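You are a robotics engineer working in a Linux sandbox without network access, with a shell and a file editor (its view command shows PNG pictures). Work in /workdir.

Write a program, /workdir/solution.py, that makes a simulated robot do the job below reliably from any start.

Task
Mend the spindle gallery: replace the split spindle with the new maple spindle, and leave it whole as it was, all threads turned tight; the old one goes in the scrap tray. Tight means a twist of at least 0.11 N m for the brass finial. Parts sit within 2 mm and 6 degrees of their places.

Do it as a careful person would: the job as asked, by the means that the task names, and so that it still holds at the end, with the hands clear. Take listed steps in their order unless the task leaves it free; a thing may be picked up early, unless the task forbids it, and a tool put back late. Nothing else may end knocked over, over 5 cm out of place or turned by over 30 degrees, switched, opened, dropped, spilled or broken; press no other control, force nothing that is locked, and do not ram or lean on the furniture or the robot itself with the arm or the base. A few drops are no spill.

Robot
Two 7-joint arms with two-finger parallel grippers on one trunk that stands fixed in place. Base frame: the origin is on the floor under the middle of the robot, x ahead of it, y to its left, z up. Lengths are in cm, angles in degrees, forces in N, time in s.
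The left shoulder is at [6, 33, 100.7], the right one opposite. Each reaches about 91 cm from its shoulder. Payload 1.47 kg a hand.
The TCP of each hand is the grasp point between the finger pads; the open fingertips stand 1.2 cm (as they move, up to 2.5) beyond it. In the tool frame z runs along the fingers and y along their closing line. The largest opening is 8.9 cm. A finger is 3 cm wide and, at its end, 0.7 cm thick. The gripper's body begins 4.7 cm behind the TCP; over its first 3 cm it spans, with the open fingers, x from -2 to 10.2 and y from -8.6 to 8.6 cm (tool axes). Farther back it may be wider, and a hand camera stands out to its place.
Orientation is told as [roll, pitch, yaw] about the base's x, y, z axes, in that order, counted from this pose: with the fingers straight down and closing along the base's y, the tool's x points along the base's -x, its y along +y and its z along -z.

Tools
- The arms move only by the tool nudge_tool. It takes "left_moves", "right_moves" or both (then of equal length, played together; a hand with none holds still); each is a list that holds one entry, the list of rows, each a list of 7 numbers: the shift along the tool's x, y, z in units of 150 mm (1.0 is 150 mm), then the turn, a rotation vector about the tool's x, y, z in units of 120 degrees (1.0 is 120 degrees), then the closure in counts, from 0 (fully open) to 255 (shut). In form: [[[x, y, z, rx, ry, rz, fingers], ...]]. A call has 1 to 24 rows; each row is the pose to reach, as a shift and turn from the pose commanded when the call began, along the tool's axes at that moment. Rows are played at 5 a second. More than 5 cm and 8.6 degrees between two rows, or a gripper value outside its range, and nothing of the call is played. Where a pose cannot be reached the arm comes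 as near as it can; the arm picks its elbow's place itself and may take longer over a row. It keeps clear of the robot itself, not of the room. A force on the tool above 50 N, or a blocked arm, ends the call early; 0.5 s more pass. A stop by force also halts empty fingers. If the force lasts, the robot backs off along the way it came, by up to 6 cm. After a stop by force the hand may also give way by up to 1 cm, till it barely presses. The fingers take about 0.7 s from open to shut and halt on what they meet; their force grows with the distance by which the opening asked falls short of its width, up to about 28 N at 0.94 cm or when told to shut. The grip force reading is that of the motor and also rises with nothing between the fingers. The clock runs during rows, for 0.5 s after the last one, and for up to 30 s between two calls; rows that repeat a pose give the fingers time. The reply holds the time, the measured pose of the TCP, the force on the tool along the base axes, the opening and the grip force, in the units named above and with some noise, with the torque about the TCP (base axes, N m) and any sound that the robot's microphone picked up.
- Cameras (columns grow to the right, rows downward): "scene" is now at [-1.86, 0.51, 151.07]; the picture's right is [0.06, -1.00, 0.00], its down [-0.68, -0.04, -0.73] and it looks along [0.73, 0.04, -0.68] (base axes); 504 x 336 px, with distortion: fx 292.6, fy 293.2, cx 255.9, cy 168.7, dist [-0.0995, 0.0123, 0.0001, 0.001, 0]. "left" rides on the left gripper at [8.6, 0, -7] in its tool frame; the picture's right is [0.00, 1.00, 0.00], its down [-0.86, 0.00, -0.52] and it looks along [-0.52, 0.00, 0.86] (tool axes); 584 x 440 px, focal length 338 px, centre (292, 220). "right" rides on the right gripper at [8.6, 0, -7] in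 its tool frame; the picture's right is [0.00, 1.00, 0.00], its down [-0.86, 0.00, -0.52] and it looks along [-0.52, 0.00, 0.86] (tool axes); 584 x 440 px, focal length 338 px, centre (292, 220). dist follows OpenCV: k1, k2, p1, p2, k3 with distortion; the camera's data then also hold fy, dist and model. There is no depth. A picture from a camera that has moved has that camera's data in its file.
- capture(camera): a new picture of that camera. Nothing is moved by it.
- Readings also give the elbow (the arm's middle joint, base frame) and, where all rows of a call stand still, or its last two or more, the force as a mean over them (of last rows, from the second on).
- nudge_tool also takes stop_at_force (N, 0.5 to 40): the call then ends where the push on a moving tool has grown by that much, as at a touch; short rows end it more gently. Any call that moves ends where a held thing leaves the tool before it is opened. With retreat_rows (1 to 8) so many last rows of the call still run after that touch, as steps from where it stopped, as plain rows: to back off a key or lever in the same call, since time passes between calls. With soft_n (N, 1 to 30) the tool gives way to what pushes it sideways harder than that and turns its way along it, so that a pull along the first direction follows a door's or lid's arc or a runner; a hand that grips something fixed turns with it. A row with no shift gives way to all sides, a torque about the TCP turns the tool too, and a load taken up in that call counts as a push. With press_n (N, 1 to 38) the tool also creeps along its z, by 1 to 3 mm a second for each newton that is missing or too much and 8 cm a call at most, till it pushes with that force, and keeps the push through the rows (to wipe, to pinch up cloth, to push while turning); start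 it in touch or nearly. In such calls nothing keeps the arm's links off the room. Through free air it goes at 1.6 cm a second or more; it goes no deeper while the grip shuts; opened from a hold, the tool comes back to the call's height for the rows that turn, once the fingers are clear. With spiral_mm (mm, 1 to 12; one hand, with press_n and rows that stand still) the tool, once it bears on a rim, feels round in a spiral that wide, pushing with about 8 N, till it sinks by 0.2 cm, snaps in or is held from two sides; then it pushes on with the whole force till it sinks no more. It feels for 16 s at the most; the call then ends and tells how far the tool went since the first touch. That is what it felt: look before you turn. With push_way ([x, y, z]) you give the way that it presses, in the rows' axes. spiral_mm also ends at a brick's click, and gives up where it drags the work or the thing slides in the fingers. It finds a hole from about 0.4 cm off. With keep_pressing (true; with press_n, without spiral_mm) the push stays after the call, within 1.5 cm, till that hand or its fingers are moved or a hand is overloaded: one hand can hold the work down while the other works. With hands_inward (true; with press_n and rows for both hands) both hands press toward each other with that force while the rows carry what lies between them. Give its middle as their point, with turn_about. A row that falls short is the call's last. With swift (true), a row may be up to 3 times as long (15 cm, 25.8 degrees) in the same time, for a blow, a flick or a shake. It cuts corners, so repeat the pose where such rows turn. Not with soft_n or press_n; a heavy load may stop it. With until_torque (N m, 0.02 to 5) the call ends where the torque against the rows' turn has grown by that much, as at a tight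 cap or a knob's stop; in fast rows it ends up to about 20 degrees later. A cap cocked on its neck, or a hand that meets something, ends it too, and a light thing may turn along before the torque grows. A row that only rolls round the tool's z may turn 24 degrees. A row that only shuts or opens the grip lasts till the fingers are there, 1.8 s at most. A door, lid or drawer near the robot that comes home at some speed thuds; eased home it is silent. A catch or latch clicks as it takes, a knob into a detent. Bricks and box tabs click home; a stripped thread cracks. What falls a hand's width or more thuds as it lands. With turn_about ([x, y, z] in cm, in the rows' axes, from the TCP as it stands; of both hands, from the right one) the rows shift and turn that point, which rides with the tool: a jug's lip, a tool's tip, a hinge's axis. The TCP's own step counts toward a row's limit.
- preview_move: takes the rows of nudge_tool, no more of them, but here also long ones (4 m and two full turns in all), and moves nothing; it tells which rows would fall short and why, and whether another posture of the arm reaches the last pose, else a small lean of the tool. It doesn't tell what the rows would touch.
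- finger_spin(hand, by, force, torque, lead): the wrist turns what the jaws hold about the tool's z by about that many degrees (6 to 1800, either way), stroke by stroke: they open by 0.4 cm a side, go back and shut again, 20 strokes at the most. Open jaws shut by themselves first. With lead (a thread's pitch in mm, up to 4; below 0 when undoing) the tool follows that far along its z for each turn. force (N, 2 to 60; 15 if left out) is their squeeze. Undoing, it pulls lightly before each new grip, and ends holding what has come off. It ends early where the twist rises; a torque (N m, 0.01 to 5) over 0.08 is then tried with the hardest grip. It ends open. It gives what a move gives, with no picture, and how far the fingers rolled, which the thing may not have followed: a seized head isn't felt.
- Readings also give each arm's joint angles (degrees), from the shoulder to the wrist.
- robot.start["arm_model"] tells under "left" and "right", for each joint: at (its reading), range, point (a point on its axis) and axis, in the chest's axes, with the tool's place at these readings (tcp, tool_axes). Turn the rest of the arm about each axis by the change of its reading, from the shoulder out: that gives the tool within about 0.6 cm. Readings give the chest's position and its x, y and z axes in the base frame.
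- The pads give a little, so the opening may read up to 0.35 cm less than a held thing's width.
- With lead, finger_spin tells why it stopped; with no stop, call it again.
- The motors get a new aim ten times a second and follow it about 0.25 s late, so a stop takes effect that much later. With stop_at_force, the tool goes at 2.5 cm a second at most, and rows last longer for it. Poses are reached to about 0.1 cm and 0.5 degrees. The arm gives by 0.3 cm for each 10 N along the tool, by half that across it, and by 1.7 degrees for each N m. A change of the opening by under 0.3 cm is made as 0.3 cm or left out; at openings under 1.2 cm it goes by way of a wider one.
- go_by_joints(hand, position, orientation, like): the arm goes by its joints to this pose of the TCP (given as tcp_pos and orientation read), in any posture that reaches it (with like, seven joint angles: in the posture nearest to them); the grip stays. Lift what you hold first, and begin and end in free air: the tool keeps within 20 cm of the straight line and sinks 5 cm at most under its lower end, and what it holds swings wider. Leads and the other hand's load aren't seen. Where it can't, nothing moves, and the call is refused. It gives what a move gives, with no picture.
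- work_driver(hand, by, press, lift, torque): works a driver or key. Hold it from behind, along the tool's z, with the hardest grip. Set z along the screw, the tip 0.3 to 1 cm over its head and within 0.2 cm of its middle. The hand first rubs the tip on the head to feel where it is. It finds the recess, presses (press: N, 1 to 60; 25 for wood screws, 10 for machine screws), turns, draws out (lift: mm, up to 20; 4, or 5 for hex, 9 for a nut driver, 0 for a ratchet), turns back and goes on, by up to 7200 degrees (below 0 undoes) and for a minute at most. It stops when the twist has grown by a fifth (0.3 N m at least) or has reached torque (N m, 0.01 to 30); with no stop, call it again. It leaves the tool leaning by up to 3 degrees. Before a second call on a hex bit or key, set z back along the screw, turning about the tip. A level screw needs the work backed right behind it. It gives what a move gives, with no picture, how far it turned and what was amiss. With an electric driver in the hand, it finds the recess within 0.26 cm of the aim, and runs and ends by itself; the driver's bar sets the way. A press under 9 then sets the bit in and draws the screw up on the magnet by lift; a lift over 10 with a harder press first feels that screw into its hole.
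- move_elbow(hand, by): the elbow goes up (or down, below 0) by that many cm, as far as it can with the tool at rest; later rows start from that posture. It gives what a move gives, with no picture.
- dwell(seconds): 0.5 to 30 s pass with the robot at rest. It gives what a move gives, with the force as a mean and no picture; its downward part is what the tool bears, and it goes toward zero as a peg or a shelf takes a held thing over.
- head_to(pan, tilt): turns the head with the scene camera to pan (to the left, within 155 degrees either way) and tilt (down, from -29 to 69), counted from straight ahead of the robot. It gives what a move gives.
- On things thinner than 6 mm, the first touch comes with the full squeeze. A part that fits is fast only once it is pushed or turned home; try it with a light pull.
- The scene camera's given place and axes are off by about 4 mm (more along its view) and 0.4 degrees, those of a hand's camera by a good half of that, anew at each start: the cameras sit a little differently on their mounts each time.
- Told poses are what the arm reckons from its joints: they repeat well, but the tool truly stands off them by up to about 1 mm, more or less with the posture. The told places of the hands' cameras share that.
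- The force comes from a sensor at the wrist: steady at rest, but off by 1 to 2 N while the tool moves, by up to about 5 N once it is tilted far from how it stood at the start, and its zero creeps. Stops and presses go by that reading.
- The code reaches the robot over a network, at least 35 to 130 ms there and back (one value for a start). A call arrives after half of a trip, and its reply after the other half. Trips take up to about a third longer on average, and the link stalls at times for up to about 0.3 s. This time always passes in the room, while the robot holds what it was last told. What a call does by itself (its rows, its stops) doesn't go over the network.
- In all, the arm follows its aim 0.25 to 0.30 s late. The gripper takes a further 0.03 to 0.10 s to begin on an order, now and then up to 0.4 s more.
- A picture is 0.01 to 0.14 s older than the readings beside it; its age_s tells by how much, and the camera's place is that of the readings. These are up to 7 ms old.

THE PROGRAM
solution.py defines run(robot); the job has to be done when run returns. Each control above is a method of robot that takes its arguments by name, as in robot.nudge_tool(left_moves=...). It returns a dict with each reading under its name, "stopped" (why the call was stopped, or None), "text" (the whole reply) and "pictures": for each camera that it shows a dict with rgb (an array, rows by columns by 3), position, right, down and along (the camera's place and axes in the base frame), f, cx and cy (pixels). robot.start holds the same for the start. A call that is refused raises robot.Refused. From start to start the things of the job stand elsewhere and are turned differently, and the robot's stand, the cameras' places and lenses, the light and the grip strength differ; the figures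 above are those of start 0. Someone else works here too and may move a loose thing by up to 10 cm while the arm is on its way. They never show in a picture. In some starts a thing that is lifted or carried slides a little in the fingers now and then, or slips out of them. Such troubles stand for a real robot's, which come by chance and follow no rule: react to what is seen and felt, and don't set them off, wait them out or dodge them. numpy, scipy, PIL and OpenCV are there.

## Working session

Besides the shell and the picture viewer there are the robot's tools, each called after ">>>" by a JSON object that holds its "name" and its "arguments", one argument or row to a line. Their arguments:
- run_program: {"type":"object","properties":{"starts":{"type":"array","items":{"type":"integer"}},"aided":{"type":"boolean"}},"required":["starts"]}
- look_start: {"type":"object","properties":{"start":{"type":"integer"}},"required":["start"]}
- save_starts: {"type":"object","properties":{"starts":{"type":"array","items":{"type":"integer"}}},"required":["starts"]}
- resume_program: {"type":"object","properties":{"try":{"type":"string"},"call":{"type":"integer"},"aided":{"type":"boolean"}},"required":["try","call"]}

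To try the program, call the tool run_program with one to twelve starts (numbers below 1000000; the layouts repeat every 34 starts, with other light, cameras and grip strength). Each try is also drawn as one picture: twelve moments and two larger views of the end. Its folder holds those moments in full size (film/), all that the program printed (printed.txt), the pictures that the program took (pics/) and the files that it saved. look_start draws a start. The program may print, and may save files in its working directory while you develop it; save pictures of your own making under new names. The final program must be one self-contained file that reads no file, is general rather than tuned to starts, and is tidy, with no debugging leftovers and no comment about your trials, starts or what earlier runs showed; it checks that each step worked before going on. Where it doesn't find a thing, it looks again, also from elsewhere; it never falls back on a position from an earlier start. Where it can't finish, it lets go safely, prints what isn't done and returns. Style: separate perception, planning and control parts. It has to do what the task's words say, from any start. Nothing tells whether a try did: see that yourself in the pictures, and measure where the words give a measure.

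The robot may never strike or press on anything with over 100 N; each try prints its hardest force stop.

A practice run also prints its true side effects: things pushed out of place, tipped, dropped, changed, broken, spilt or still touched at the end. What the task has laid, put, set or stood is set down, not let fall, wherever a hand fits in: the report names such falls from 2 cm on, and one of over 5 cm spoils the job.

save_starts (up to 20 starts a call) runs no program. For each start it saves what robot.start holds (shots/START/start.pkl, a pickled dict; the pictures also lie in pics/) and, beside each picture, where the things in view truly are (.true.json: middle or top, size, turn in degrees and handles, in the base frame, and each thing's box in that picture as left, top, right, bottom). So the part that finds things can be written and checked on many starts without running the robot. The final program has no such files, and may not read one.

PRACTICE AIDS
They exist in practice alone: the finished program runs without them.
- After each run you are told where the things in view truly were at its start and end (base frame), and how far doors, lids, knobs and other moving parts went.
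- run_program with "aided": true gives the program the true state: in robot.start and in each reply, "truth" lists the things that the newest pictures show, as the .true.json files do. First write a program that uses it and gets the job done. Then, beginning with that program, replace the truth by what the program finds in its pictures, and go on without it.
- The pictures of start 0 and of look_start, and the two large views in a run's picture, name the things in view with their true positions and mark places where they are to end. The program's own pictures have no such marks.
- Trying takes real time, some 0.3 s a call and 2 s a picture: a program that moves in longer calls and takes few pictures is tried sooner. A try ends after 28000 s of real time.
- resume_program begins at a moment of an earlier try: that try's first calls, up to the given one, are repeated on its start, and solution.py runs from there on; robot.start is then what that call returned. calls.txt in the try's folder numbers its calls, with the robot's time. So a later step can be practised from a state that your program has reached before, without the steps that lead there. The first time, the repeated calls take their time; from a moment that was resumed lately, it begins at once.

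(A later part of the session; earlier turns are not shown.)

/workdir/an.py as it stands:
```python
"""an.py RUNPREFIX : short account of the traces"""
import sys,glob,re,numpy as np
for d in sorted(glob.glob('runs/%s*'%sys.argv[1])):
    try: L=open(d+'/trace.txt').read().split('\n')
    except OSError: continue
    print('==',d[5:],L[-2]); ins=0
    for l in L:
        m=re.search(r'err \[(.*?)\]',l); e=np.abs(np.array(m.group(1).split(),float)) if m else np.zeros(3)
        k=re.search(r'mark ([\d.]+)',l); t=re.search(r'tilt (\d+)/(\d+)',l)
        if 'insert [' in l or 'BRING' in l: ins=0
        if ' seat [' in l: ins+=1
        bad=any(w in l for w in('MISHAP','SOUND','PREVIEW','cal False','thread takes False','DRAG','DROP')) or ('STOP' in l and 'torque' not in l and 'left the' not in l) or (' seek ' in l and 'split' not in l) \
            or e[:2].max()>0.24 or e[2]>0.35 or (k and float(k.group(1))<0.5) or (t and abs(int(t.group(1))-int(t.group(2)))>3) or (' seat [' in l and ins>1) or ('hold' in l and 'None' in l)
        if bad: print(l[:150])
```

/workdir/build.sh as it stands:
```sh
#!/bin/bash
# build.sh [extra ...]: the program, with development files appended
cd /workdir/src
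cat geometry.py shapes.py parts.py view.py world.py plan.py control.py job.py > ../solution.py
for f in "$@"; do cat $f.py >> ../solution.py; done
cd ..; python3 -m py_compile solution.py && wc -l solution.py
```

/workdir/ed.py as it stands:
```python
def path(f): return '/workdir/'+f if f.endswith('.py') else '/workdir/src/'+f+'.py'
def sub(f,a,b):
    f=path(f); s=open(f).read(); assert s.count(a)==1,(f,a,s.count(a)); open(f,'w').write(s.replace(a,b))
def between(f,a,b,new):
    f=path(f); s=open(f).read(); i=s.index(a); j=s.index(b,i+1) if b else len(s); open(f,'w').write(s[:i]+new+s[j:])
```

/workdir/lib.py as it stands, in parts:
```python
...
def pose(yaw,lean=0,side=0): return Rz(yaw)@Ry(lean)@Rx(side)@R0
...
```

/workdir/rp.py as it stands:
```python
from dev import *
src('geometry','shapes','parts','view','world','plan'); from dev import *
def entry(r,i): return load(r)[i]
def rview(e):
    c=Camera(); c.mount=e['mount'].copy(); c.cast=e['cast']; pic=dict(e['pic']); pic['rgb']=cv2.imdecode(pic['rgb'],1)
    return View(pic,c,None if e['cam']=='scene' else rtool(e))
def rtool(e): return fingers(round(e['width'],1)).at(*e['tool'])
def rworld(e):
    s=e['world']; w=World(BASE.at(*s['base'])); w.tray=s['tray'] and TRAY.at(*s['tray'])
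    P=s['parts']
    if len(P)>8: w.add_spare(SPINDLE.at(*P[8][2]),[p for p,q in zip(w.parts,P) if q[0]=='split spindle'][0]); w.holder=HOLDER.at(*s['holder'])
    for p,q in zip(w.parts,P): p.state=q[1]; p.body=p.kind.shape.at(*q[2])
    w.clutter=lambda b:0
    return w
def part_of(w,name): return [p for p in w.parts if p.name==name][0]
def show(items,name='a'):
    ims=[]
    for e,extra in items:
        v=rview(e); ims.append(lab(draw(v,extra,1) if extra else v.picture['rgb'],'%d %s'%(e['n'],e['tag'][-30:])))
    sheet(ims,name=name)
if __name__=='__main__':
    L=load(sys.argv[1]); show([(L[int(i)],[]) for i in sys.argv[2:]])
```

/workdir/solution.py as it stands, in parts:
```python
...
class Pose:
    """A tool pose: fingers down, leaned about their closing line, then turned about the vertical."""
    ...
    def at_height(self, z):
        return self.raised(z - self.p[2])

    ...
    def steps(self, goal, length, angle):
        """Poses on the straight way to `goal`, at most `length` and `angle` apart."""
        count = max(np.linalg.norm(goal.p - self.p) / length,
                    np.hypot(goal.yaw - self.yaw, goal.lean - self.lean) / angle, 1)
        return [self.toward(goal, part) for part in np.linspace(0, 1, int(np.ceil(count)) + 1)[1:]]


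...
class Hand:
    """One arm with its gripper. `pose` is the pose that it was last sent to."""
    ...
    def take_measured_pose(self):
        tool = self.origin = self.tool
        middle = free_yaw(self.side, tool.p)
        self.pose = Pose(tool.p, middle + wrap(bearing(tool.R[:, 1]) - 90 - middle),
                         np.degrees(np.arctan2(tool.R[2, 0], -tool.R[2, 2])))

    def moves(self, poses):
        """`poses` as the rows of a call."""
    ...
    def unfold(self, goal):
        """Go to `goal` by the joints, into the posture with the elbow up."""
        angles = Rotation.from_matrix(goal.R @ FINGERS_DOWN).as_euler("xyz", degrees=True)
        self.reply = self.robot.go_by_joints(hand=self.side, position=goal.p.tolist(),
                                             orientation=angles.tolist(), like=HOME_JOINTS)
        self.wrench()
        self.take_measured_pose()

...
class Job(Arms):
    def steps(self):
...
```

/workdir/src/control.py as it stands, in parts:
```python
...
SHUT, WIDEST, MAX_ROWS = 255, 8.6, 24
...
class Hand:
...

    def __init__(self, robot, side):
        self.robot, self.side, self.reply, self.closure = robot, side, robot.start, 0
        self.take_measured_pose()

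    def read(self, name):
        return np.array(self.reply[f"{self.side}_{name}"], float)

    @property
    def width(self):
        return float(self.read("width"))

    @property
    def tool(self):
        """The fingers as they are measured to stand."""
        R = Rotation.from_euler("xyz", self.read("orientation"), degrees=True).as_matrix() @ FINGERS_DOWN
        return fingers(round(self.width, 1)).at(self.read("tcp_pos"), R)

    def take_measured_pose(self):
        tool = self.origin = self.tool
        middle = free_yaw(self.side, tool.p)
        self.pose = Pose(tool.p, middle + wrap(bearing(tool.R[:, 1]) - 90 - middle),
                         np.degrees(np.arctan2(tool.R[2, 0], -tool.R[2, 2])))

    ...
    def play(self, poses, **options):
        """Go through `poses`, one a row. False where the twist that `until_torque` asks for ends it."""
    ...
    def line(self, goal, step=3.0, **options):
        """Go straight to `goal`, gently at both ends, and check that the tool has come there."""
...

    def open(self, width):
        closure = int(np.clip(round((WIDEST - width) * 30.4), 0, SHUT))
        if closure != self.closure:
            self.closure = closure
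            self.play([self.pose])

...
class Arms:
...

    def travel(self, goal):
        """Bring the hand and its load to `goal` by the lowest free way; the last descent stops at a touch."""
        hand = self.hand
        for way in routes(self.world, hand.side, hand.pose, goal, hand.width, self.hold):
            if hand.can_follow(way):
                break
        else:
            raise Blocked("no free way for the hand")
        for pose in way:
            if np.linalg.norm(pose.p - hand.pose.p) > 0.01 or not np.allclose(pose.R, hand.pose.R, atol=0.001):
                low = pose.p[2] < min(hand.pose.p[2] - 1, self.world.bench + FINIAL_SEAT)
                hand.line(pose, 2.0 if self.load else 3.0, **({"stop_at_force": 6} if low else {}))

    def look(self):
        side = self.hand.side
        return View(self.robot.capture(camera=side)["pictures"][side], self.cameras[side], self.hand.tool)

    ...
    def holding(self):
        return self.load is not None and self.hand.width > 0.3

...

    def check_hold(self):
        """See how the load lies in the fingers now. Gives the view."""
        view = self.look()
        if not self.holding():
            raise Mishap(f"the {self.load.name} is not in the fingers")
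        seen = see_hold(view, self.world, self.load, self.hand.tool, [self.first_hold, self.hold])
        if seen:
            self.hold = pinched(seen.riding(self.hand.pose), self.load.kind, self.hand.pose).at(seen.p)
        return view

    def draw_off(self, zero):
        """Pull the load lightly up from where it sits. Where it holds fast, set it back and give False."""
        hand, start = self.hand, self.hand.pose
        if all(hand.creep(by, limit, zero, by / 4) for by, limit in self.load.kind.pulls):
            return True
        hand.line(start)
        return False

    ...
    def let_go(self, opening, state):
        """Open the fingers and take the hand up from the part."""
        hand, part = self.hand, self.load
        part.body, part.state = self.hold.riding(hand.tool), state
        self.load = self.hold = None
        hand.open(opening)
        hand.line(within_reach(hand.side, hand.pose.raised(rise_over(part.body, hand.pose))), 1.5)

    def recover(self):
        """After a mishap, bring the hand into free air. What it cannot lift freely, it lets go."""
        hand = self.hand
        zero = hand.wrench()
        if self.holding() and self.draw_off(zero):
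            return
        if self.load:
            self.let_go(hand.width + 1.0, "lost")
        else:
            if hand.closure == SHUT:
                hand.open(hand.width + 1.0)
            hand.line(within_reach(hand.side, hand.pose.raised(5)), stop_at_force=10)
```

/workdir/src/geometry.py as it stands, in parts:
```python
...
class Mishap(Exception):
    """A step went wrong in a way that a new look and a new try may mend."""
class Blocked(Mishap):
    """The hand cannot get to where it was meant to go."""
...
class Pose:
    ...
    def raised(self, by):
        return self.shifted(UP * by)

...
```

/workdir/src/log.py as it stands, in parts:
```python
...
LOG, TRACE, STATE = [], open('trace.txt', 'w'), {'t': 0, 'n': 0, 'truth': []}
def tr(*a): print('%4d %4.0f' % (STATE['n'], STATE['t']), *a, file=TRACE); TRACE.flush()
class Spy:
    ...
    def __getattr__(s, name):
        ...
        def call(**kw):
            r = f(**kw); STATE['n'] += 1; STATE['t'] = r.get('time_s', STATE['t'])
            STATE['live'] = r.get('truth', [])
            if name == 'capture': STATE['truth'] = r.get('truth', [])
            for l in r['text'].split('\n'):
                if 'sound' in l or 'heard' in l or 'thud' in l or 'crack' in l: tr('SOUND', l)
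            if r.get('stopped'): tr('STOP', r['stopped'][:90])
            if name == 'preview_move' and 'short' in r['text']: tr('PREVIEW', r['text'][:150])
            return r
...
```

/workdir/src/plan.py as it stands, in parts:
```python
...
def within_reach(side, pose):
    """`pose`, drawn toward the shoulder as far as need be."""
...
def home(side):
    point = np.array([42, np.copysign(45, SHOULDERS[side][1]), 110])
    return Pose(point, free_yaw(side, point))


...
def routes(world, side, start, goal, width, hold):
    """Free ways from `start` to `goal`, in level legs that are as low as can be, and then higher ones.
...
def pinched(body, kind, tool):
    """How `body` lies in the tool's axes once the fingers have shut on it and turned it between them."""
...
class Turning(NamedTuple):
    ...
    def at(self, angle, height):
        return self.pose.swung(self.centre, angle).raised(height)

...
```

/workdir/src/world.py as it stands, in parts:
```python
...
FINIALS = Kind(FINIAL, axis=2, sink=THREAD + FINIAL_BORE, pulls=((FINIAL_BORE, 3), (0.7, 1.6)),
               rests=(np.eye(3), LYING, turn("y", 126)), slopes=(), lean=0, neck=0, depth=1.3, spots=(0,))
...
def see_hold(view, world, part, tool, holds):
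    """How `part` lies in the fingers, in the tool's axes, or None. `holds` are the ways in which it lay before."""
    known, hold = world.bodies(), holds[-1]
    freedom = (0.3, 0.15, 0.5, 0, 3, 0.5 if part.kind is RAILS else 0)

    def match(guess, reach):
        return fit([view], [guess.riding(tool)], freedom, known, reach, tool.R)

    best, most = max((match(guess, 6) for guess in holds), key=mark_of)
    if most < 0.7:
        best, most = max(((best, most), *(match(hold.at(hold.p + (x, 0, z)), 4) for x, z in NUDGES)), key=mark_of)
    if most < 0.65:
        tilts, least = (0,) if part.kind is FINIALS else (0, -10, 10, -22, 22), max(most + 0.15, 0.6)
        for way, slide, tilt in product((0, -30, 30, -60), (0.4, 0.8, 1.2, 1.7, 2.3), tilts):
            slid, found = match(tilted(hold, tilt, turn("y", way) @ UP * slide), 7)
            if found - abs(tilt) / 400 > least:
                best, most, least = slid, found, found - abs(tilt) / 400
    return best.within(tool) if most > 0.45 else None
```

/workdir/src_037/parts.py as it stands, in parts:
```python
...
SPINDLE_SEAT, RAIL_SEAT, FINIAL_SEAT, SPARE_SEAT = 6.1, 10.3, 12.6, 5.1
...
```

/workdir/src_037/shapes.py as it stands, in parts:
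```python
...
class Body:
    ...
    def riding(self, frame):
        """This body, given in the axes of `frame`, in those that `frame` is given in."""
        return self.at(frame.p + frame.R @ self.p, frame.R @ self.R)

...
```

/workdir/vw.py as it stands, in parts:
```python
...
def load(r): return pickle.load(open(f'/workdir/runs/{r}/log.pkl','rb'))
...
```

```bash
cd /workdir && awk '$1>=520 && $1<=680' runs/041_start226/trace.txt | cut -c1-170; ls runs/041_start226/pics | grep png | tr '\n' ' '
```

```text
 521  768   let go [57.9  38.84 81.78] loose
 524  771   pic 46 bring/put/set_down
 524  771   match left finial mark 0.54 moved [0.01 0.07 0.01] err [ 0.01  0.21 -0.11] tilt 0/0
 524  771 RECOVERED
 524  771 BRING trial split spindle
 524  771 BRING split spindle <lambda> seated
 524  771 grasp split spindle Bench ('left', '[59.89 10.08 88.58] y270 l0.0', np.float64(3.3))
 530  778   pic 47 bring/take/approach/aim
 539  788   draw split spindle take True [-0.1 -0.1 -0.2  0.1]
 541  790   pic 48 shove/bring/put/check_hold
 541  790   hold split spindle [-0.07  0.02  0.02] err [ 0.01 -0.11 -0.1 ] tilt 0/0
 541  790 set_down [47.91  2.96 82.14] [47.92  5.26 83.43] y90 l62.2
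 548  802   pic 49 bring/put/set_down/check_hold
 548  802   hold split spindle [0.05 0.01 0.04] err [-0.06 -0.25 -0.08] tilt 62/62
 563  815   let go [47.95  2.98 82.16] lost
 574  836 BRING split spindle Tray lost
 579  844   pic 50 bring/find2/find/look_at
 582  847   pic 51 bring/find2/find/look_at
 582  847   seek split spindle 14 mark 0.76 [-2.12  5.64  0.64] err [-0.01 -0.16 -0.1 ] tilt 90/90
 582  847 TRUE (array([-2. ,  5.6,  0.7]), 90, 179.0)
 582  847 grasp split spindle Tray None
 582  847 grasp split spindle Bench None
 582  847 grasp split spindle Bench None
 582  847 grasp split spindle Tray None
 582  847 grasp split spindle Bench None
 582  847 grasp split spindle Bench None
 582  847 DRAG split spindle [-2.12  5.64  0.64] [53.29  3.74 83.63] y180 l0.0 [-4.   -0.01  0.  ]
 604  910   pic 52 bring/find2/find/look_at
 607  912   pic 53 bring/find2/find/look_at
 607  912   seek split spindle 14 mark 0.86 [-2.07  7.01  0.64] err [ 0.03 -0.11 -0.1 ] tilt 90/90
 607  912 TRUE (array([-2. ,  7. ,  0.7]), 90, -1.0)
 607  912 grasp split spindle Tray None
 607  912 grasp split spindle Bench None
 607  912 grasp split spindle Bench None
 607  912 grasp split spindle Tray ('left', '[52.22 -0.18 82.8 ] y229 l50.0', np.float64(2.3))
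 612  955   pic 54 bring/take/approach/aim
 612  955   match split spindle mark 0.91 moved [ 0.04  0.04 -0.01] err [ 0.07 -0.07 -0.11] tilt 90/90
 616  959   pic 55 bring/take/approach/aim
 616  959   match split spindle mark 0.86 moved [0.01 0.02 0.  ] err [ 0.08 -0.05 -0.11] tilt 90/90
 623  966   draw split spindle take True [-0.6 -1.  -1.  -0.8]
 625  967   pic 56 trial/bring/put/check_hold
 625  967   hold split spindle None err [ 1.28 -0.55  0.81] tilt 90/106
 625  967 set_down [ 56.85 -18.5   80.91] [ 52.62 -18.48  83.21] y180 l50.0
 634  980   pic 57 bring/put/set_down/check_hold
 634  980   hold split spindle [ 0.32  0.09 -0.26] err [-0.43 -0.21  1.68] tilt 89/109
 638  988   pic 58 put/set_down/sight_tray/look_at
 638  988 MISHAP split spindle the tray has been moved [ 54.22 -15.84 105.6 ] y135 l31.2 0.76
 643  993   draw split spindle recover True [ 0.1 -0.1  0.1 -0.2]
 644  993   pic 59 trial/bring/put/check_hold
 644  993   hold split spindle [-1.17 -0.09  1.6 ] err [ 0.   -0.14 -0.14] tilt 129/129
 644  993 set_down [ 59.23 -23.81  81.8 ] [ 54.18 -24.02  85.13] y182 l55.6
 648 1007   pic 60 bring/put/set_down/check_hold
 648 1007   hold split spindle [-0.11  0.05 -0.01] err [ 0.01 -0.15 -0.15] tilt 105/105
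 678 1032   let go [ 59.22 -23.87  79.95] lost
000_left.png 000_right.png 000_scene.png 006_scene.png 010_left.png 016_left.png 019_left.png 023_left.png 028_left.png 036_right.png 041_right.png 045_right.png 048_right.png 054_right.png 131_right.png 140_right.png 160_right.png 169_left.png 229_left.png 235_left.png 255_left.png 262_left.png 283_left.png 289_left.png 309_left.png 324_left.png 327_left.png 351_left.png 354_left.png 360_left.png 364_left.png 380_left.png 385_left.png 404_left.png 411_left.png 416_left.png 430_left.png 438_left.png 451_left.png 465_left.png 468_left.png 492_left.png 495_left.png 519_left.png 522_left.png 528_left.png 534_left.png 548_left.png 556_left.png 574_left.png 580_left.png 591_left.png 599_left.png 631_left.png 634_left.png 657_left.png 660_left.png 666_left.png 670_left.png 679_left.png 688_left.png 692_left.png 699_left.png 703_left.png 740_left.png 743_left.png 749_left.png 755_left.png 768_left.png 776_left.png 
```

```bash
cd /workdir && python3 rp.py 041_start226 55 56 57 58 59 60; sed -n 660,705p runs/041_start226/calls.txt | cut -c1-200
```

```text
660 1016.8 s nudge_tool
661 1017.6 s nudge_tool
662 1018.4 s nudge_tool
663 1019.2 s nudge_tool
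664 1020.1 s nudge_tool
665 1020.9 s nudge_tool
666 1021.7 s nudge_tool
667 1022.5 s nudge_tool
668 1023.4 s nudge_tool
669 1024.2 s nudge_tool
670 1025.3 s dwell
671 1026.1 s nudge_tool
672 1027.0 s nudge_tool
673 1027.8 s nudge_tool
674 1028.6 s nudge_tool
675 1029.4 s nudge_tool
676 1030.3 s nudge_tool
677 1031.1 s nudge_tool
678 1032.2 s dwell
679 1033.4 s nudge_tool
680 1034.4 s nudge_tool
681 1034.5 s preview_move
682 1037.0 s nudge_tool
683 1039.8 s nudge_tool
684 1041.0 s nudge_tool
685 1041.1 s capture
686 1041.2 s preview_move
687 1043.7 s nudge_tool
688 1043.8 s capture
689 1053.6 s nudge_tool
690 1053.7 s preview_move
691 1058.8 s nudge_tool
692 1060.8 s nudge_tool
693 1060.9 s capture
694 1061.8 s nudge_tool
695 1064.7 s nudge_tool
696 1065.5 s nudge_tool
697 1066.3 s nudge_tool
698 1067.1 s nudge_tool
699 1067.2 s capture
700 1068.2 s nudge_tool
701 1069.0 s nudge_tool
702 1069.8 s nudge_tool
703 1070.6 s nudge_tool
704 1071.6 s nudge_tool
705 1072.7 s dwell
```

View /workdir/pics/a.png

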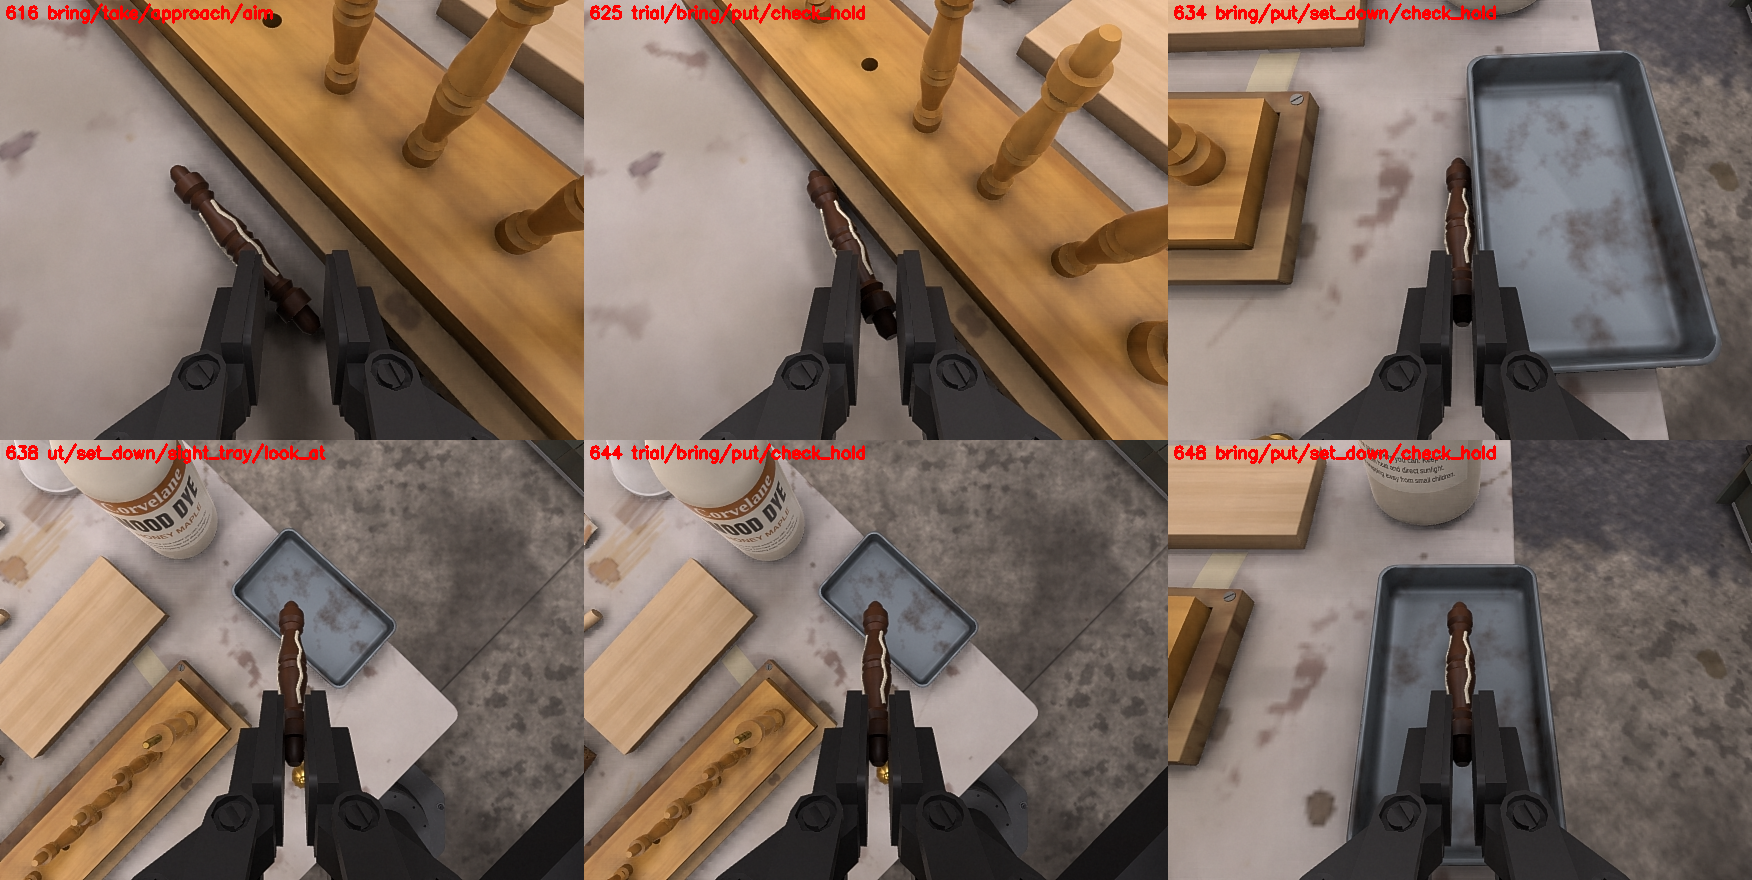

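```bash
cd /workdir && grep -n -m12 -B3 -A3 "no free way" runs/041_start229/trace.txt | cut -c1-200 | head -50; echo; grep -c "hold .* None" runs/04[01]*/trace.txt; grep -c " hold " runs/04[01]*/trace.txt | head -3
```

```text
115- 468  745 PREVIEW left hand would fall short: row 8, 9 (row 8: joint 6 at its end (1 is at the shoulder); short by 6.3 cm and 0.0 degrees; another posture of the arm re
116- 469  745 PREVIEW left hand would fall short: row 2, 3, 4, 5, 6 (row 2: joint 6 at its end (1 is at the shoulder); short by 1.3 cm and 6.0 degrees; another posture of t
117- 470  745 PREVIEW left hand would fall short: row 6, 7, 8, 9 (row 6: joint 6 at its end (1 is at the shoulder); short by 1.2 cm and 5.0 degrees; another posture of the 
118: 470  745 MISHAP left finial no free way for the hand [ 47.67  12.88 105.69] y154 l31.2 0.0
119- 473  750 grasp left finial Bench None
120- 473  750 grasp left finial Bench None
121- 473  750 grasp left finial Bench None
--
131- 480  758 PREVIEW left hand would fall short: row 8, 9 (row 8: joint 6 at its end (1 is at the shoulder); short by 6.3 cm and 0.0 degrees; another posture of the arm re
132- 481  758 PREVIEW left hand would fall short: row 2, 3, 4, 5, 6 (row 2: joint 6 at its end (1 is at the shoulder); short by 1.4 cm and 13.0 degrees; another posture of 
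133- 482  758 PREVIEW left hand would fall short: row 6, 7, 8, 9 (row 6: joint 6 at its end (1 is at the shoulder); short by 1.2 cm and 5.0 degrees; another posture of the 
134: 482  758 MISHAP left finial no free way for the hand [ 47.67  12.88 110.69] y154 l31.2 0.0
135- 485  764 grasp left finial Bench None
136- 485  764 grasp left finial Bench None
137- 485  764 grasp left finial Bench None
--
145- 490  771 PREVIEW left hand would fall short: row 8, 9 (row 8: joint 6 at its end (1 is at the shoulder); short by 5.2 cm and 0.0 degrees; another posture of the arm re
146- 491  771 PREVIEW left hand would fall short: row 2, 3, 4, 5, 6 (row 2: joint 6 at its end (1 is at the shoulder); short by 1.4 cm and 13.0 degrees; another posture of 
147- 492  771 PREVIEW left hand would fall short: row 8, 9 (row 8: joint 6 at its end (1 is at the shoulder); short by 6.3 cm and 0.0 degrees; another posture of the arm re
148: 492  771 MISHAP left finial no free way for the hand [ 47.67  12.88 115.69] y154 l31.2 0.0
149- 495  777 grasp left finial Bench None
150- 495  777 grasp left finial Bench None
151- 495  777 grasp left finial Bench None
--
157- 498  784 PREVIEW left hand would fall short: row 9, 10 (row 9: joint 6 at its end (1 is at the shoulder); short by 4.4 cm and 0.0 degrees; another posture of the arm r
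158- 499  784 PREVIEW left hand would fall short: row 2, 3, 4, 5, 6 (row 2: joint 6 at its end (1 is at the shoulder); short by 1.3 cm and 15.0 degrees; another posture of 
159- 500  784 PREVIEW left hand would fall short: row 9, 10 (row 9: joint 6 at its end (1 is at the shoulder); short by 5.2 cm and 0.0 degrees; another posture of the arm r
160: 500  784 MISHAP left finial no free way for the hand [ 47.67  12.88 120.69] y154 l31.2 0.0
161- 503  790 grasp left finial Bench None
162- 503  790 grasp left finial Bench None
163- 503  790 grasp left finial Bench None
--
165- 503  790 grasp left finial Bench None
166- 503  790 grasp left finial Bench None
167- 503  790 DRAG left finial [-6.75  6.85  1.11] [59.2   4.31 84.68] y180 l0.0 [-4.   -0.01  0.  ]
168: 504  797 MISHAP left finial no free way for the hand [ 47.67  12.88 125.69] y154 l31.2 0.0
169- 511  804 MISHAP FAILED the hand does not come free
170- 517  810 cpu 88

runs/040_start212/trace.txt:0
runs/040_start213/trace.txt:0
runs/040_start214/trace.txt:0
runs/040_start215/trace.txt:0
runs/040_start216/trace.txt:0
runs/040_start217/trace.txt:0
runs/040_start218/trace.txt:0
runs/040_start219/trace.txt:0
runs/040_start220/trace.txt:0
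runs/040_start221/trace.txt:0
runs/040_start224/trace.txt:0
runs/040_start225/trace.txt:0
runs/041_start226/trace.txt:1
runs/041_start227/trace.txt:0
runs/041_start229/trace.txt:0
runs/040_start212/trace.txt:16
runs/040_start213/trace.txt:16
runs/040_start214/trace.txt:16
```

```bash
cd /workdir && grep -c PREVIEW runs/03[3-9]*/trace.txt runs/04[01]*/trace.txt | grep -v ":0"; sed -n 100,118p runs/041_start229/trace.txt | cut -c1-260; grep -n "" runs/041_start229/calls.txt | sed -n 490,520p; cat kin.py | head -60
```

```text
runs/036_start149/trace.txt:1
runs/040_start221/trace.txt:4
runs/041_start226/trace.txt:1
runs/041_start229/trace.txt:27
 461  726   pic 37 bring/find2/find/look_at
 461  726   seek left finial 14 mark 0.82 [-6.75  6.85  1.11] err [ 0.1   0.03 -0.05] tilt 90/90
 461  726 TRUE (array([-6.7,  7. ,  1.2]), 90, -180.0) (array([-17. ,  12.1,   1.8]), 0, -152.0)
 461  726 grasp left finial Bench None
 461  726 grasp left finial Bench None
 461  726 grasp left finial Bench None
 461  726 grasp left finial Bench None
 461  726 grasp left finial Bench None
 461  726 grasp left finial Bench None
 461  726 DRAG left finial [-6.75  6.85  1.11] [59.2   4.31 84.68] y180 l0.0 [-4.   -0.01  0.  ]
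 463  745 PREVIEW left hand would fall short: row 3, 4, 5 (row 3: joint 6 at its end (1 is at the shoulder); short by 5.7 cm and 16.0 degrees; another posture of the ar
 464  745 PREVIEW left hand would fall short: row 8, 9 (row 8: joint 6 at its end (1 is at the shoulder); short by 4.4 cm and 0.0 degrees; another posture of the arm re
 465  745 PREVIEW left hand would fall short: row 3, 4, 5 (row 3: joint 6 at its end (1 is at the shoulder); short by 6.6 cm and 18.0 degrees; another posture of the ar
 466  745 PREVIEW left hand would fall short: row 8, 9 (row 8: joint 6 at its end (1 is at the shoulder); short by 5.2 cm and 0.0 degrees; another posture of the arm re
 467  745 PREVIEW left hand would fall short: row 2, 3, 4, 5 (row 2: joint 6 at its end (1 is at the shoulder); short by 0.5 cm and 2.0 degrees; another posture of the 
 468  745 PREVIEW left hand would fall short: row 8, 9 (row 8: joint 6 at its end (1 is at the shoulder); short by 6.3 cm and 0.0 degrees; another posture of the arm re
 469  745 PREVIEW left hand would fall short: row 2, 3, 4, 5, 6 (row 2: joint 6 at its end (1 is at the shoulder); short by 1.3 cm and 6.0 degrees; another posture of t
 470  745 PREVIEW left hand would fall short: row 6, 7, 8, 9 (row 6: joint 6 at its end (1 is at the shoulder); short by 1.2 cm and 5.0 degrees; another posture of the 
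 470  745 MISHAP left finial no free way for the hand [ 47.67  12.88 105.69] y154 l31.2 0.0
490:490 771.8 s preview_move
491:491 772.0 s preview_move
492:492 772.1 s preview_move
493:493 773.2 s dwell
494:494 774.2 s nudge_tool
495:495 776.9 s nudge_tool
496:496 784.1 s nudge_tool
497:497 784.2 s preview_move
498:498 784.3 s preview_move
499:499 784.5 s preview_move
500:500 784.6 s preview_move
501:501 785.7 s dwell
502:502 786.7 s nudge_tool
503:503 789.6 s nudge_tool
504:504 796.7 s nudge_tool
505:505 797.9 s dwell
506:506 798.9 s nudge_tool
507:507 799.9 s nudge_tool
508:508 801.0 s dwell
509:509 801.9 s nudge_tool
510:510 803.0 s dwell
511:511 803.9 s nudge_tool
512:512 805.0 s dwell
513:513 805.9 s nudge_tool
514:514 807.0 s dwell
515:515 807.9 s nudge_tool
516:516 808.9 s dwell
517:517 809.8 s nudge_tool
import numpy as np,pickle
from scipy.spatial.transform import Rotation as Rot
d=pickle.load(open('shots/0/start.pkl','rb'))
def fk(m,q):
    R=np.eye(3); t=np.zeros(3); pts=[]
    for a,p,ax,v in zip(m['at'],m['point'],m['axis'],q):
        p=np.array(p); ax=np.array(ax)/np.linalg.norm(ax)
        pts.append(R@p+t)
        Q=Rot.from_rotvec(ax*np.radians(v-a)).as_matrix()
        t=R@(p-Q@p)+t; R=R@Q
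    return R@np.array(m['tcp'])+t, R@np.array(m['tool_axes']).T, pts
if __name__=='__main__':
    np.set_printoptions(precision=2,suppress=True)
    for s in ('left','right'):
        p,R,pts=fk(d['arm_model'][s],[0]*7); print(p);print(R);print(np.array(pts))
```

```bash
cd /workdir && grep -B4 -A4 PREVIEW runs/040_start221/trace.txt | cut -c1-200; grep -B3 -A3 PREVIEW runs/036_start149/trace.txt runs/041_start226/trace.txt -h | cut -c1-200; python3 -c "
import pickle
d=pickle.load(open('shots/0/start.pkl','rb'))
m=d['arm_model']['left']; print(m['range'])"; python3 kin.py
```

```text
 224  343   draw left finial take True [ 0.   0.  -0.3 -1.  -0.9 -0.8 -1.1 -0.7 -1.1]
 226  344   pic 20 take_apart/bring/put/check_hold
 226  344   hold left finial [-0.07  0.06  0.07] err [-0.03 -0.01 -0.19] tilt 91/90
 226  344 set_down [52.89  6.04 81.02] [52.83  4.92 82.93] y270 l50.9
 227  344 PREVIEW left hand would fall short: row 8, 9, 10, 11 (row 8: the arm is stretched; short by 2.2 cm and 28.0 degrees; another posture of the arm reaches the la
 228  344 PREVIEW left hand would fall short: row 6, 7 (row 6: joint 6 at its end (1 is at the shoulder); short by 2.3 cm and 29.0 degrees; another posture of the arm r
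 229  344 PREVIEW left hand would fall short: row 8, 9, 10, 11 (row 8: joint 6 at its end (1 is at the shoulder); short by 2.2 cm and 27.0 degrees; another posture of t
 230  344 PREVIEW left hand would fall short: row 6, 7 (row 6: joint 6 at its end (1 is at the shoulder); short by 2.4 cm and 28.0 degrees; another posture of the arm r
 237  358   pic 21 bring/put/set_down/check_hold
 237  358   hold left finial [-0.1  -0.16  0.12] err [-0.09  0.09 -0.29] tilt 89/89
 255  371   let go [53.02  6.08 80.8 ] loose
 258  374   pic 22 bring/put/set_down
 454  721   match left finial mark 0.60 moved [ 0.08 -0.24  0.  ] err [ 0.02 -0.15 -0.05] tilt 0/0
 454  721 RECOVERED
 454  721 grasp right finial Seat ('right', '[53.06 -6.21 82.74] y90 l0.0', np.float64(4.2))
 455  721 PREVIEW left hand would fall short: row 2, 3 (row 2: joint 1 at its end (1 is at the shoulder); short by 6.7 cm and 0.0 degrees; another posture of the arm re
 464  745   pic 43 cycle/take/approach/aim
 464  745   match right finial mark 0.79 moved [-0.01 -0.02  0.01] err [-0.05 -0.03 -0.05] tilt 0/0
 467  748   pic 44 cycle/take/approach/aim
--
 736 1105   let go [47.88  3.17 82.2 ] lost
 744 1121 STOP stopped in row 2 (left hand): the force on the tool changed by as much as was asked; the c
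 744 1121 MISHAP FAILED stopped in row 2 (left hand): the force on the tool changed by as much as was asked
 748 1126 PREVIEW left hand would fall short: row 2, 3 (row 2: joint 6 at its end (1 is at the shoulder); short by 5.5 cm and 0.0 degrees; another posture of the arm re
 751 1133 cpu 229
[[-175.0, 175.0], [-116.0, 118.0], [-175.0, 175.0], [-3.0, 181.0], [-175.0, 175.0], [-95.0, 178.0], [-175.0, 175.0]]
[-4.1  32.98 88.22]
[[-1.  0. -0.]
 [-0. -1. -0.]
 [-0. -0.  1.]]
[[ 6.   33.    0.  ]
 [ 6.   33.    0.  ]
 [ 5.99 33.   29.3 ]
 [11.25 32.99 29.3 ]
 [ 3.5  32.99 63.55]
 [ 3.5  32.99 63.55]
 [-4.1  32.99 73.24]]
[ -4.11 -33.    88.22]
[[-1.  0. -0.]
 [-0. -1.  0.]
 [-0.  0.  1.]]
[[  6.   -33.     0.  ]
 [  6.   -33.     0.  ]
 [  6.   -33.    29.3 ]
 [ 11.25 -33.    29.3 ]
 [  3.5  -33.    63.54]
 [  3.5  -33.    63.54]
 [ -4.1  -33.    73.24]]
```

```bash
cd /workdir && cat > /tmp/probe.py <<'EOF'

def run(robot):
    r = robot.dwell(seconds=0.5)
    print(r['left_joint angles'], r['left_elbow'], r['left_tcp_pos'], r['left_orientation'])
    hand = Hand(robot, 'left'); hand.reply = r; hand.take_measured_pose(); hand.closure = 255
    goal = Pose((59.2, 4.31, 87.68), 180)
    def test(way):
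        poses = [pose for one, other in zip([hand.pose, *way], way) for pose in one.steps(other, 15, 30)]
        print(robot.preview_move(**hand.moves(poses))['text'][:400])
    test([goal.at_height(hand.pose.p[2]), goal])
    test([hand.pose.at_height(97), goal.at_height(97), goal])
    r = robot.move_elbow(hand='left', by=15)
    print(r['left_joint angles'], r['left_elbow'], r['left_tcp_pos'], r['left_orientation'], r['stopped'])
    test([goal.at_height(hand.pose.p[2]), goal])
    hand.unfold(hand.pose); r = hand.reply
    print(r['left_joint angles'], r['left_elbow'], r['left_tcp_pos'], r['left_orientation'], r['stopped'])
    test([goal.at_height(hand.pose.p[2]), goal])
EOF
./build.sh && cat /tmp/probe.py >> solution.py; python3 -m py_compile solution.py && echo ok
```

```text
1827 solution.py
ok
```

>>> {"name": "resume_program", "arguments": {
  "try": "041_start229",
  "call": 468
}}

```text
start 229: the program ran to its end; ended at 754 s after 8 calls; force stops 0; side effects: none; picture: runs/042_start229/film.png
truly, at the start (base frame, cm): maple spindle middle [65.0, 19.5, 86.1], turned -90.0 degrees; new maple spindle middle [62.0, 34.5, 85.1], turned -90.0 degrees; maple spindle middle [65.0, 11.0, 86.1], turned -90.0 degrees; maple spindle middle [65.0, 6.7, 86.1], turned -90.0 degrees; maple spindle middle [65.0, 2.5, 86.1], turned -90.0 degrees; gallery rail middle [65.0, 11.0, 90.3], turned -90.0 degrees; brass finial middle [65.0, 23.8, 92.7], turned -90.0 degrees; brass finial middle [65.0, -1.8, 92.7], turned -90.0 degrees; split spindle middle [65.0, 15.2, 86.1], turned -90.0 degrees; scrap tray top [62.0, -13.5, 80.4], turned -90.0 degrees; scrap tray middle [62.0, -13.5, 81.2], turned -90.0 degrees; gallery base middle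 [65.0, 11.0, 86.3], turned -90.0 degrees
truly, at the end (base frame, cm): maple spindle middle [65.0, 19.5, 86.1], turned -90.0 degrees; new maple spindle middle [62.0, 34.5, 85.1], turned -90.0 degrees; maple spindle middle [65.0, 11.1, 86.1], turned -90.0 degrees; maple spindle middle [65.0, 6.8, 86.1], turned -90.0 degrees; maple spindle middle [65.0, 2.6, 86.1], turned -90.0 degrees; gallery rail middle [52.9, 57.2, 80.7], turned -90.0 degrees; brass finial middle [58.1, 4.4, 81.1], turned -180.0 degrees; brass finial middle [53.0, -5.9, 81.7], turned -152.0 degrees; split spindle middle [65.0, 15.3, 86.1], turned -90.0 degrees; scrap tray top [62.0, -13.5, 80.4], turned -90.0 degrees; gallery base middle [65.0, 11.1, 86.3], turned -90.0 degrees; scrap tray middle [62.0, -13.5, 81.2], turned -90.0 degrees; sanding block middle [78.5, 21.0, 81.5], turned -82.0 degrees; raw test board middle [78.5, 2.5, 80.7], turned -88.0 degrees; lid middle [80.5, -15.5, 99.3], turned -110.0 degrees
[-57.9, 20.9, 104.7, 105.7, 143.2, -52.8, -148.0] [15.2, 38.09, 128.51] [47.58, 12.95, 105.63] [-0.1, 31.4, 154.0]
left hand would fall short: row 2, 3, 4 (row 2: joint 6 at its end (1 is at the shoulder); short by 5.7 cm and 17.0 degrees; another posture of the arm reaches the last pose)
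left hand would fall short: row 3, 4 (row 3: joint 6 at its end (1 is at the shoulder); short by 3.7 cm and 10.0 degrees; another posture of the arm reaches the last pose)
[-72.8, 5.8, 104.6, 103.2, 169.1, -47.3, -170.6] [11.31, 33.12, 130.0] [47.59, 12.98, 105.64] [-0.1, 31.4, 154.0] None
left hand would fall short: row 2, 3, 4 (row 2: joint 6 at its end (1 is at the shoulder); short by 5.7 cm and 17.0 degrees; another posture of the arm reaches the last pose)
[22.4, -25.1, 3.0, 138.8, 3.0, 35.0, -2.5] [-1.2, 35.69, 129.51] [47.58, 13.0, 105.61] [0.2, 31.3, 154.1] None
every row is in reach
```

```bash
cd /workdir && cat > /tmp/e.py <<'EOF'
from ed import *
between('control', '    def travel(self, goal):', '    def look(self):', '''    def way_to(self, goal):
        """The lowest free way to `goal` that the arm can follow, or None."""
        hand = self.hand
        return next(filter(hand.can_follow, routes(self.world, hand.side, hand.pose, goal, hand.width, self.hold)), None)

    def travel(self, goal):
        """Bring the hand and its load to `goal`; the last descent stops at a touch."""
        hand = self.hand
        way = self.way_to(goal) if self.load or not hand.flipped else None
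        if not way and not self.load:
            hand.start_over()
            way = self.way_to(goal)
        if not way:
            raise Blocked("no free way for the hand")
        for pose in way:
            if np.linalg.norm(pose.p - hand.pose.p) > 0.01 or not np.allclose(pose.R, hand.pose.R, atol=0.001):
                low = pose.p[2] < min(hand.pose.p[2] - 1, self.world.bench + FINIAL_SEAT)
                hand.line(pose, 2.0 if self.load else 3.0, **({"stop_at_force": 6} if low else {}))

''')
sub('control', '''    def take_measured_pose(self):''', '''    @property
    def flipped(self):
        """Whether the wrist has turned over into the posture in which it reaches less."""
        roll, bend = self.read("joint angles")[4:6]
        return abs(roll) > 90 and bend < 0

    def take_measured_pose(self):''')
sub('control', '''    def open(self, width):''', '''    def start_over(self):
        """Rise, come as near to home as this posture lets the arm, and take the usual posture there."""
        goal = home(self.side)
        for pose in (within_reach(self.side, self.pose.at_height(goal.p[2])), goal):
            self.play(self.pose.steps(pose, 3, 7.5))
        self.unfold(goal)

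    def open(self, width):''')
between('control', '    def check_hold(self):', '    def draw_off(self, zero):', '''    def check_hold(self):
        """See how the load lies in the fingers now, from higher up if it does not show. Gives the view."""
        hand = self.hand
        for rise in (0, 3, 3):
            if rise:
                hand.line(within_reach(hand.side, hand.pose.raised(rise)), 1.5)
            view = self.look()
            if not self.holding():
                raise Mishap(f"the {self.load.name} is not in the fingers")
            seen = see_hold(view, self.world, self.load, hand.tool, [self.first_hold, self.hold])
            if seen:
                self.hold = pinched(seen.riding(hand.pose), self.load.kind, hand.pose).at(seen.p)
                break
        return view

''')
sub('control', '''        if self.load:
            self.let_go(hand.width + 1.0, "lost")
        else:
            if hand.closure == SHUT:
                hand.open(hand.width + 1.0)
            hand.line(''', '''        if self.load:
            return self.let_go(hand.width + 1.0, "lost")
        if hand.closure == SHUT:
            hand.open(hand.width + 1.0)
        if hand.pose.p[2] < self.world.bench + FINIAL_SEAT + 7:
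            hand.line(''')
sub('world', '''        tilts, least = (0,) if part.kind is FINIALS else (0, -10, 10, -22, 22), max(most + 0.15, 0.6)
''', '''        tilts = (0,) if part.kind is FINIALS else (0, -10, 10, -22, 22, -35, 35)
        least = max(most + 0.15, 0.6)
''')
sub('log', '''            if name == 'capture': STATE['truth']''', '''            for sd in ('left', 'right'):
                q = r.get(sd + '_joint angles')
                if q is not None:
                    st = (abs(q[4]) > 90, q[5] < 0)
                    if st != STATE.get(sd, (False, False)): tr('WRIST', sd, q)
                    STATE[sd] = st
            if name == 'go_by_joints' and STATE['n'] > 8: tr('UNFOLD', r['stopped'])
            if name == 'capture': STATE['truth']''')
EOF
python3 /tmp/e.py 2>&1 || PYTHONPATH=. python3 /tmp/e.py; sed -i "s/'DRAG','DROP'))/'DRAG','DROP','UNFOLD'))/; s/^        if bad: print/        if bad and ' draw ' not in l: print/" an.py; ./build.sh log hem; grep -n "def recover" -A16 src/control.py
```

```text
1987 solution.py
256:    def recover(self):
257-        """After a mishap, bring the hand into free air. What it cannot lift freely, it lets go."""
258-        hand = self.hand
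259-        zero = hand.wrench()
260-        if self.holding() and self.draw_off(zero):
261-            return
262-        if self.load:
263-            return self.let_go(hand.width + 1.0, "lost")
264-        if hand.closure == SHUT:
265-            hand.open(hand.width + 1.0)
266-        if hand.pose.p[2] < self.world.bench + FINIAL_SEAT + 7:
267-            hand.line(within_reach(hand.side, hand.pose.raised(5)), stop_at_force=10)
```

>>> {"name": "run_program", "arguments": {
  "starts": [229,226,230,232],
  "aided": true
}}

```text
start 229: the program ran to its end; ended at 1525 s after 929 calls; force stops 0; side effects: none; picture: runs/043_start229/film.png
truly, at the start (base frame, cm): maple spindle middle [65.0, 19.5, 86.1], turned -90.0 degrees; new maple spindle middle [62.0, 34.5, 85.1], turned -90.0 degrees; maple spindle middle [65.0, 11.0, 86.1], turned -90.0 degrees; maple spindle middle [65.0, 6.7, 86.1], turned -90.0 degrees; maple spindle middle [65.0, 2.5, 86.1], turned -90.0 degrees; gallery rail middle [65.0, 11.0, 90.3], turned -90.0 degrees; brass finial middle [65.0, 23.8, 92.7], turned -90.0 degrees; brass finial middle [65.0, -1.8, 92.7], turned -90.0 degrees; split spindle middle [65.0, 15.2, 86.1], turned -90.0 degrees; scrap tray top [62.0, -13.5, 80.4], turned -90.0 degrees; scrap tray middle [62.0, -13.5, 81.2], turned -90.0 degrees; gallery base middle [65.0, 11.0, 86.3], turned -90.0 degrees
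truly, at the end (base frame, cm): maple spindle middle [65.0, 19.4, 86.1], turned -90.0 degrees; new maple spindle middle [53.3, 14.6, 80.7], turned -179.0 degrees; maple spindle middle [65.0, 10.9, 86.1], turned -90.0 degrees; maple spindle middle [65.0, 6.7, 86.1], turned -90.0 degrees; maple spindle middle [65.0, 2.5, 86.1], turned -90.0 degrees; gallery rail middle [53.1, 57.1, 80.7], turned -90.0 degrees; brass finial middle [63.0, 43.9, 81.7], turned 104.0 degrees; brass finial middle [53.0, -6.0, 81.7], turned -151.0 degrees; split spindle middle [62.1, -14.4, 81.0], turned 90.0 degrees; scrap tray top [62.0, -14.2, 80.4], turned -91.0 degrees
The gallery is mended, its finials are tight and the split spindle lies in the tray.

start 226: the program ran to its end; ended at 1607 s after 919 calls; force stops 0; side effects: none; picture: runs/043_start226/film.png
truly, at the start (base frame, cm): maple spindle middle [60.0, 14.5, 86.1], turned -90.0 degrees; new maple spindle middle [57.0, 29.5, 85.1], turned -90.0 degrees; maple spindle middle [60.0, 6.0, 86.1], turned -90.0 degrees; maple spindle middle [60.0, 1.7, 86.1], turned -90.0 degrees; maple spindle middle [60.0, -2.5, 86.1], turned -90.0 degrees; gallery rail middle [60.0, 6.0, 90.3], turned -90.0 degrees; brass finial middle [60.0, 18.8, 92.7], turned -90.0 degrees; brass finial middle [60.0, -6.8, 92.7], turned -90.0 degrees; split spindle middle [60.0, 10.2, 86.1], turned -90.0 degrees; scrap tray top [57.0, -18.5, 80.4], turned -90.0 degrees; gallery base middle [60.0, 6.0, 86.3], turned -90.0 degrees; lid middle [75.5, -20.5, 99.3], turned -110.0 degrees; scrap tray middle [57.0, -18.5, 81.2], turned -90.0 degrees
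truly, at the end (base frame, cm): maple spindle middle [60.1, 14.4, 86.1], turned -90.0 degrees; new maple spindle middle [47.1, 10.9, 80.6], turned 1.0 degrees; maple spindle middle [60.1, 5.9, 86.1], turned -90.0 degrees; maple spindle middle [60.1, 1.6, 86.1], turned -90.0 degrees; maple spindle middle [60.1, -2.6, 86.1], turned -90.0 degrees; gallery rail middle [48.3, 52.0, 80.7], turned -90.0 degrees; brass finial middle [58.1, 38.8, 81.7], turned 75.0 degrees; brass finial middle [48.1, -11.1, 81.7], turned 31.0 degrees; split spindle middle [59.0, -22.6, 81.0], turned -96.0 degrees; scrap tray top [58.9, -22.7, 80.4], turned -98.0 degrees; scrap tray middle [58.9, -22.7, 81.2], turned -98.0 degrees; lid middle [75.5, -20.5, 99.3], turned -110.0 degrees
The gallery is mended, its finials are tight and the split spindle lies in the tray.

start 230: the program ran to its end; ended at 1291 s after 862 calls; force stops 0; side effects: none; picture: runs/043_start230/film.png
truly, at the start (base frame, cm): maple spindle middle [70.0, 24.5, 86.1], turned -90.0 degrees; new maple spindle middle [67.0, 39.5, 85.1], turned -90.0 degrees; maple spindle middle [70.0, 16.0, 86.1], turned -90.0 degrees; maple spindle middle [70.0, 11.7, 86.1], turned -90.0 degrees; maple spindle middle [70.0, 7.5, 86.1], turned -90.0 degrees; gallery rail middle [70.0, 16.0, 90.3], turned -90.0 degrees; brass finial middle [70.0, 28.8, 92.7], turned -90.0 degrees; brass finial middle [70.0, 3.2, 92.7], turned -90.0 degrees; split spindle middle [70.0, 20.2, 86.1], turned -90.0 degrees; scrap tray top [67.0, -8.5, 80.4], turned -90.0 degrees; scrap tray middle [67.0, -8.5, 81.2], turned -90.0 degrees
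truly, at the end (base frame, cm): maple spindle middle [69.9, 24.6, 86.1], turned -90.0 degrees; new maple spindle middle [63.3, 19.0, 80.7], turned -180.0 degrees; maple spindle middle [70.9, 16.3, 86.2], turned -75.0 degrees; maple spindle middle [69.9, 11.8, 86.1], turned -90.0 degrees; maple spindle middle [69.9, 7.6, 86.1], turned -90.0 degrees; gallery rail middle [57.9, 62.2, 80.7], turned -90.0 degrees; brass finial middle [68.0, 48.9, 81.7], turned 90.0 degrees; brass finial middle [58.0, -0.9, 81.7], turned 74.0 degrees; split spindle middle [63.1, 9.3, 80.6], turned 159.0 degrees; scrap tray top [67.0, -8.5, 80.4], turned -90.0 degrees
The gallery is mended, its finials are tight and the split spindle lies in the tray.

start 232: the program ran to its end; ended at 2149 s after 1530 calls; force stops 0; side effects: none; picture: runs/043_start232/film.png
truly, at the start (base frame, cm): maple spindle middle [60.0, 9.5, 86.1], turned -90.0 degrees; new maple spindle middle [57.0, 24.5, 85.1], turned -90.0 degrees; maple spindle middle [60.0, 1.0, 86.1], turned -90.0 degrees; maple spindle middle [60.0, -3.3, 86.1], turned -90.0 degrees; maple spindle middle [60.0, -7.5, 86.1], turned -90.0 degrees; gallery rail middle [60.0, 1.0, 90.3], turned -90.0 degrees; brass finial middle [60.0, 13.8, 92.7], turned -90.0 degrees; brass finial middle [60.0, -11.8, 92.7], turned -90.0 degrees; split spindle middle [60.0, 5.2, 86.1], turned -90.0 degrees; scrap tray top [57.0, -23.5, 80.4], turned -90.0 degrees; scrap tray middle [57.0, -23.5, 81.2], turned -90.0 degrees; gallery base middle [60.0, 1.0, 86.3], turned -90.0 degrees
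truly, at the end (base frame, cm): maple spindle middle [59.9, 9.6, 86.1], turned -89.0 degrees; new maple spindle middle [60.0, 5.3, 86.1], turned -104.0 degrees; maple spindle middle [60.0, 1.1, 86.1], turned -90.0 degrees; maple spindle middle [60.0, -3.2, 86.1], turned -90.0 degrees; maple spindle middle [60.1, -7.4, 86.1], turned -90.0 degrees; gallery rail middle [47.6, 46.9, 80.7], turned -89.0 degrees; brass finial middle [57.7, 33.9, 81.7], turned 106.0 degrees; brass finial middle [48.0, -15.9, 81.7], turned 46.0 degrees; split spindle middle [57.1, -24.5, 81.0], turned 87.0 degrees; scrap tray top [57.1, -24.1, 80.4], turned -93.0 degrees; scrap tray middle [57.1, -24.1, 81.2], turned -93.0 degrees; lid middle [75.5, -25.5, 99.3], turned -110.0 degrees; honey dye bottle middle [75.5, -25.5, 89.9], turned -110.0 degrees; dyed maple slat middle [76.0, 55.5, 82.8], turned -90.0 degrees
The gallery is mended, its finials are tight and the split spindle lies in the tray.
```

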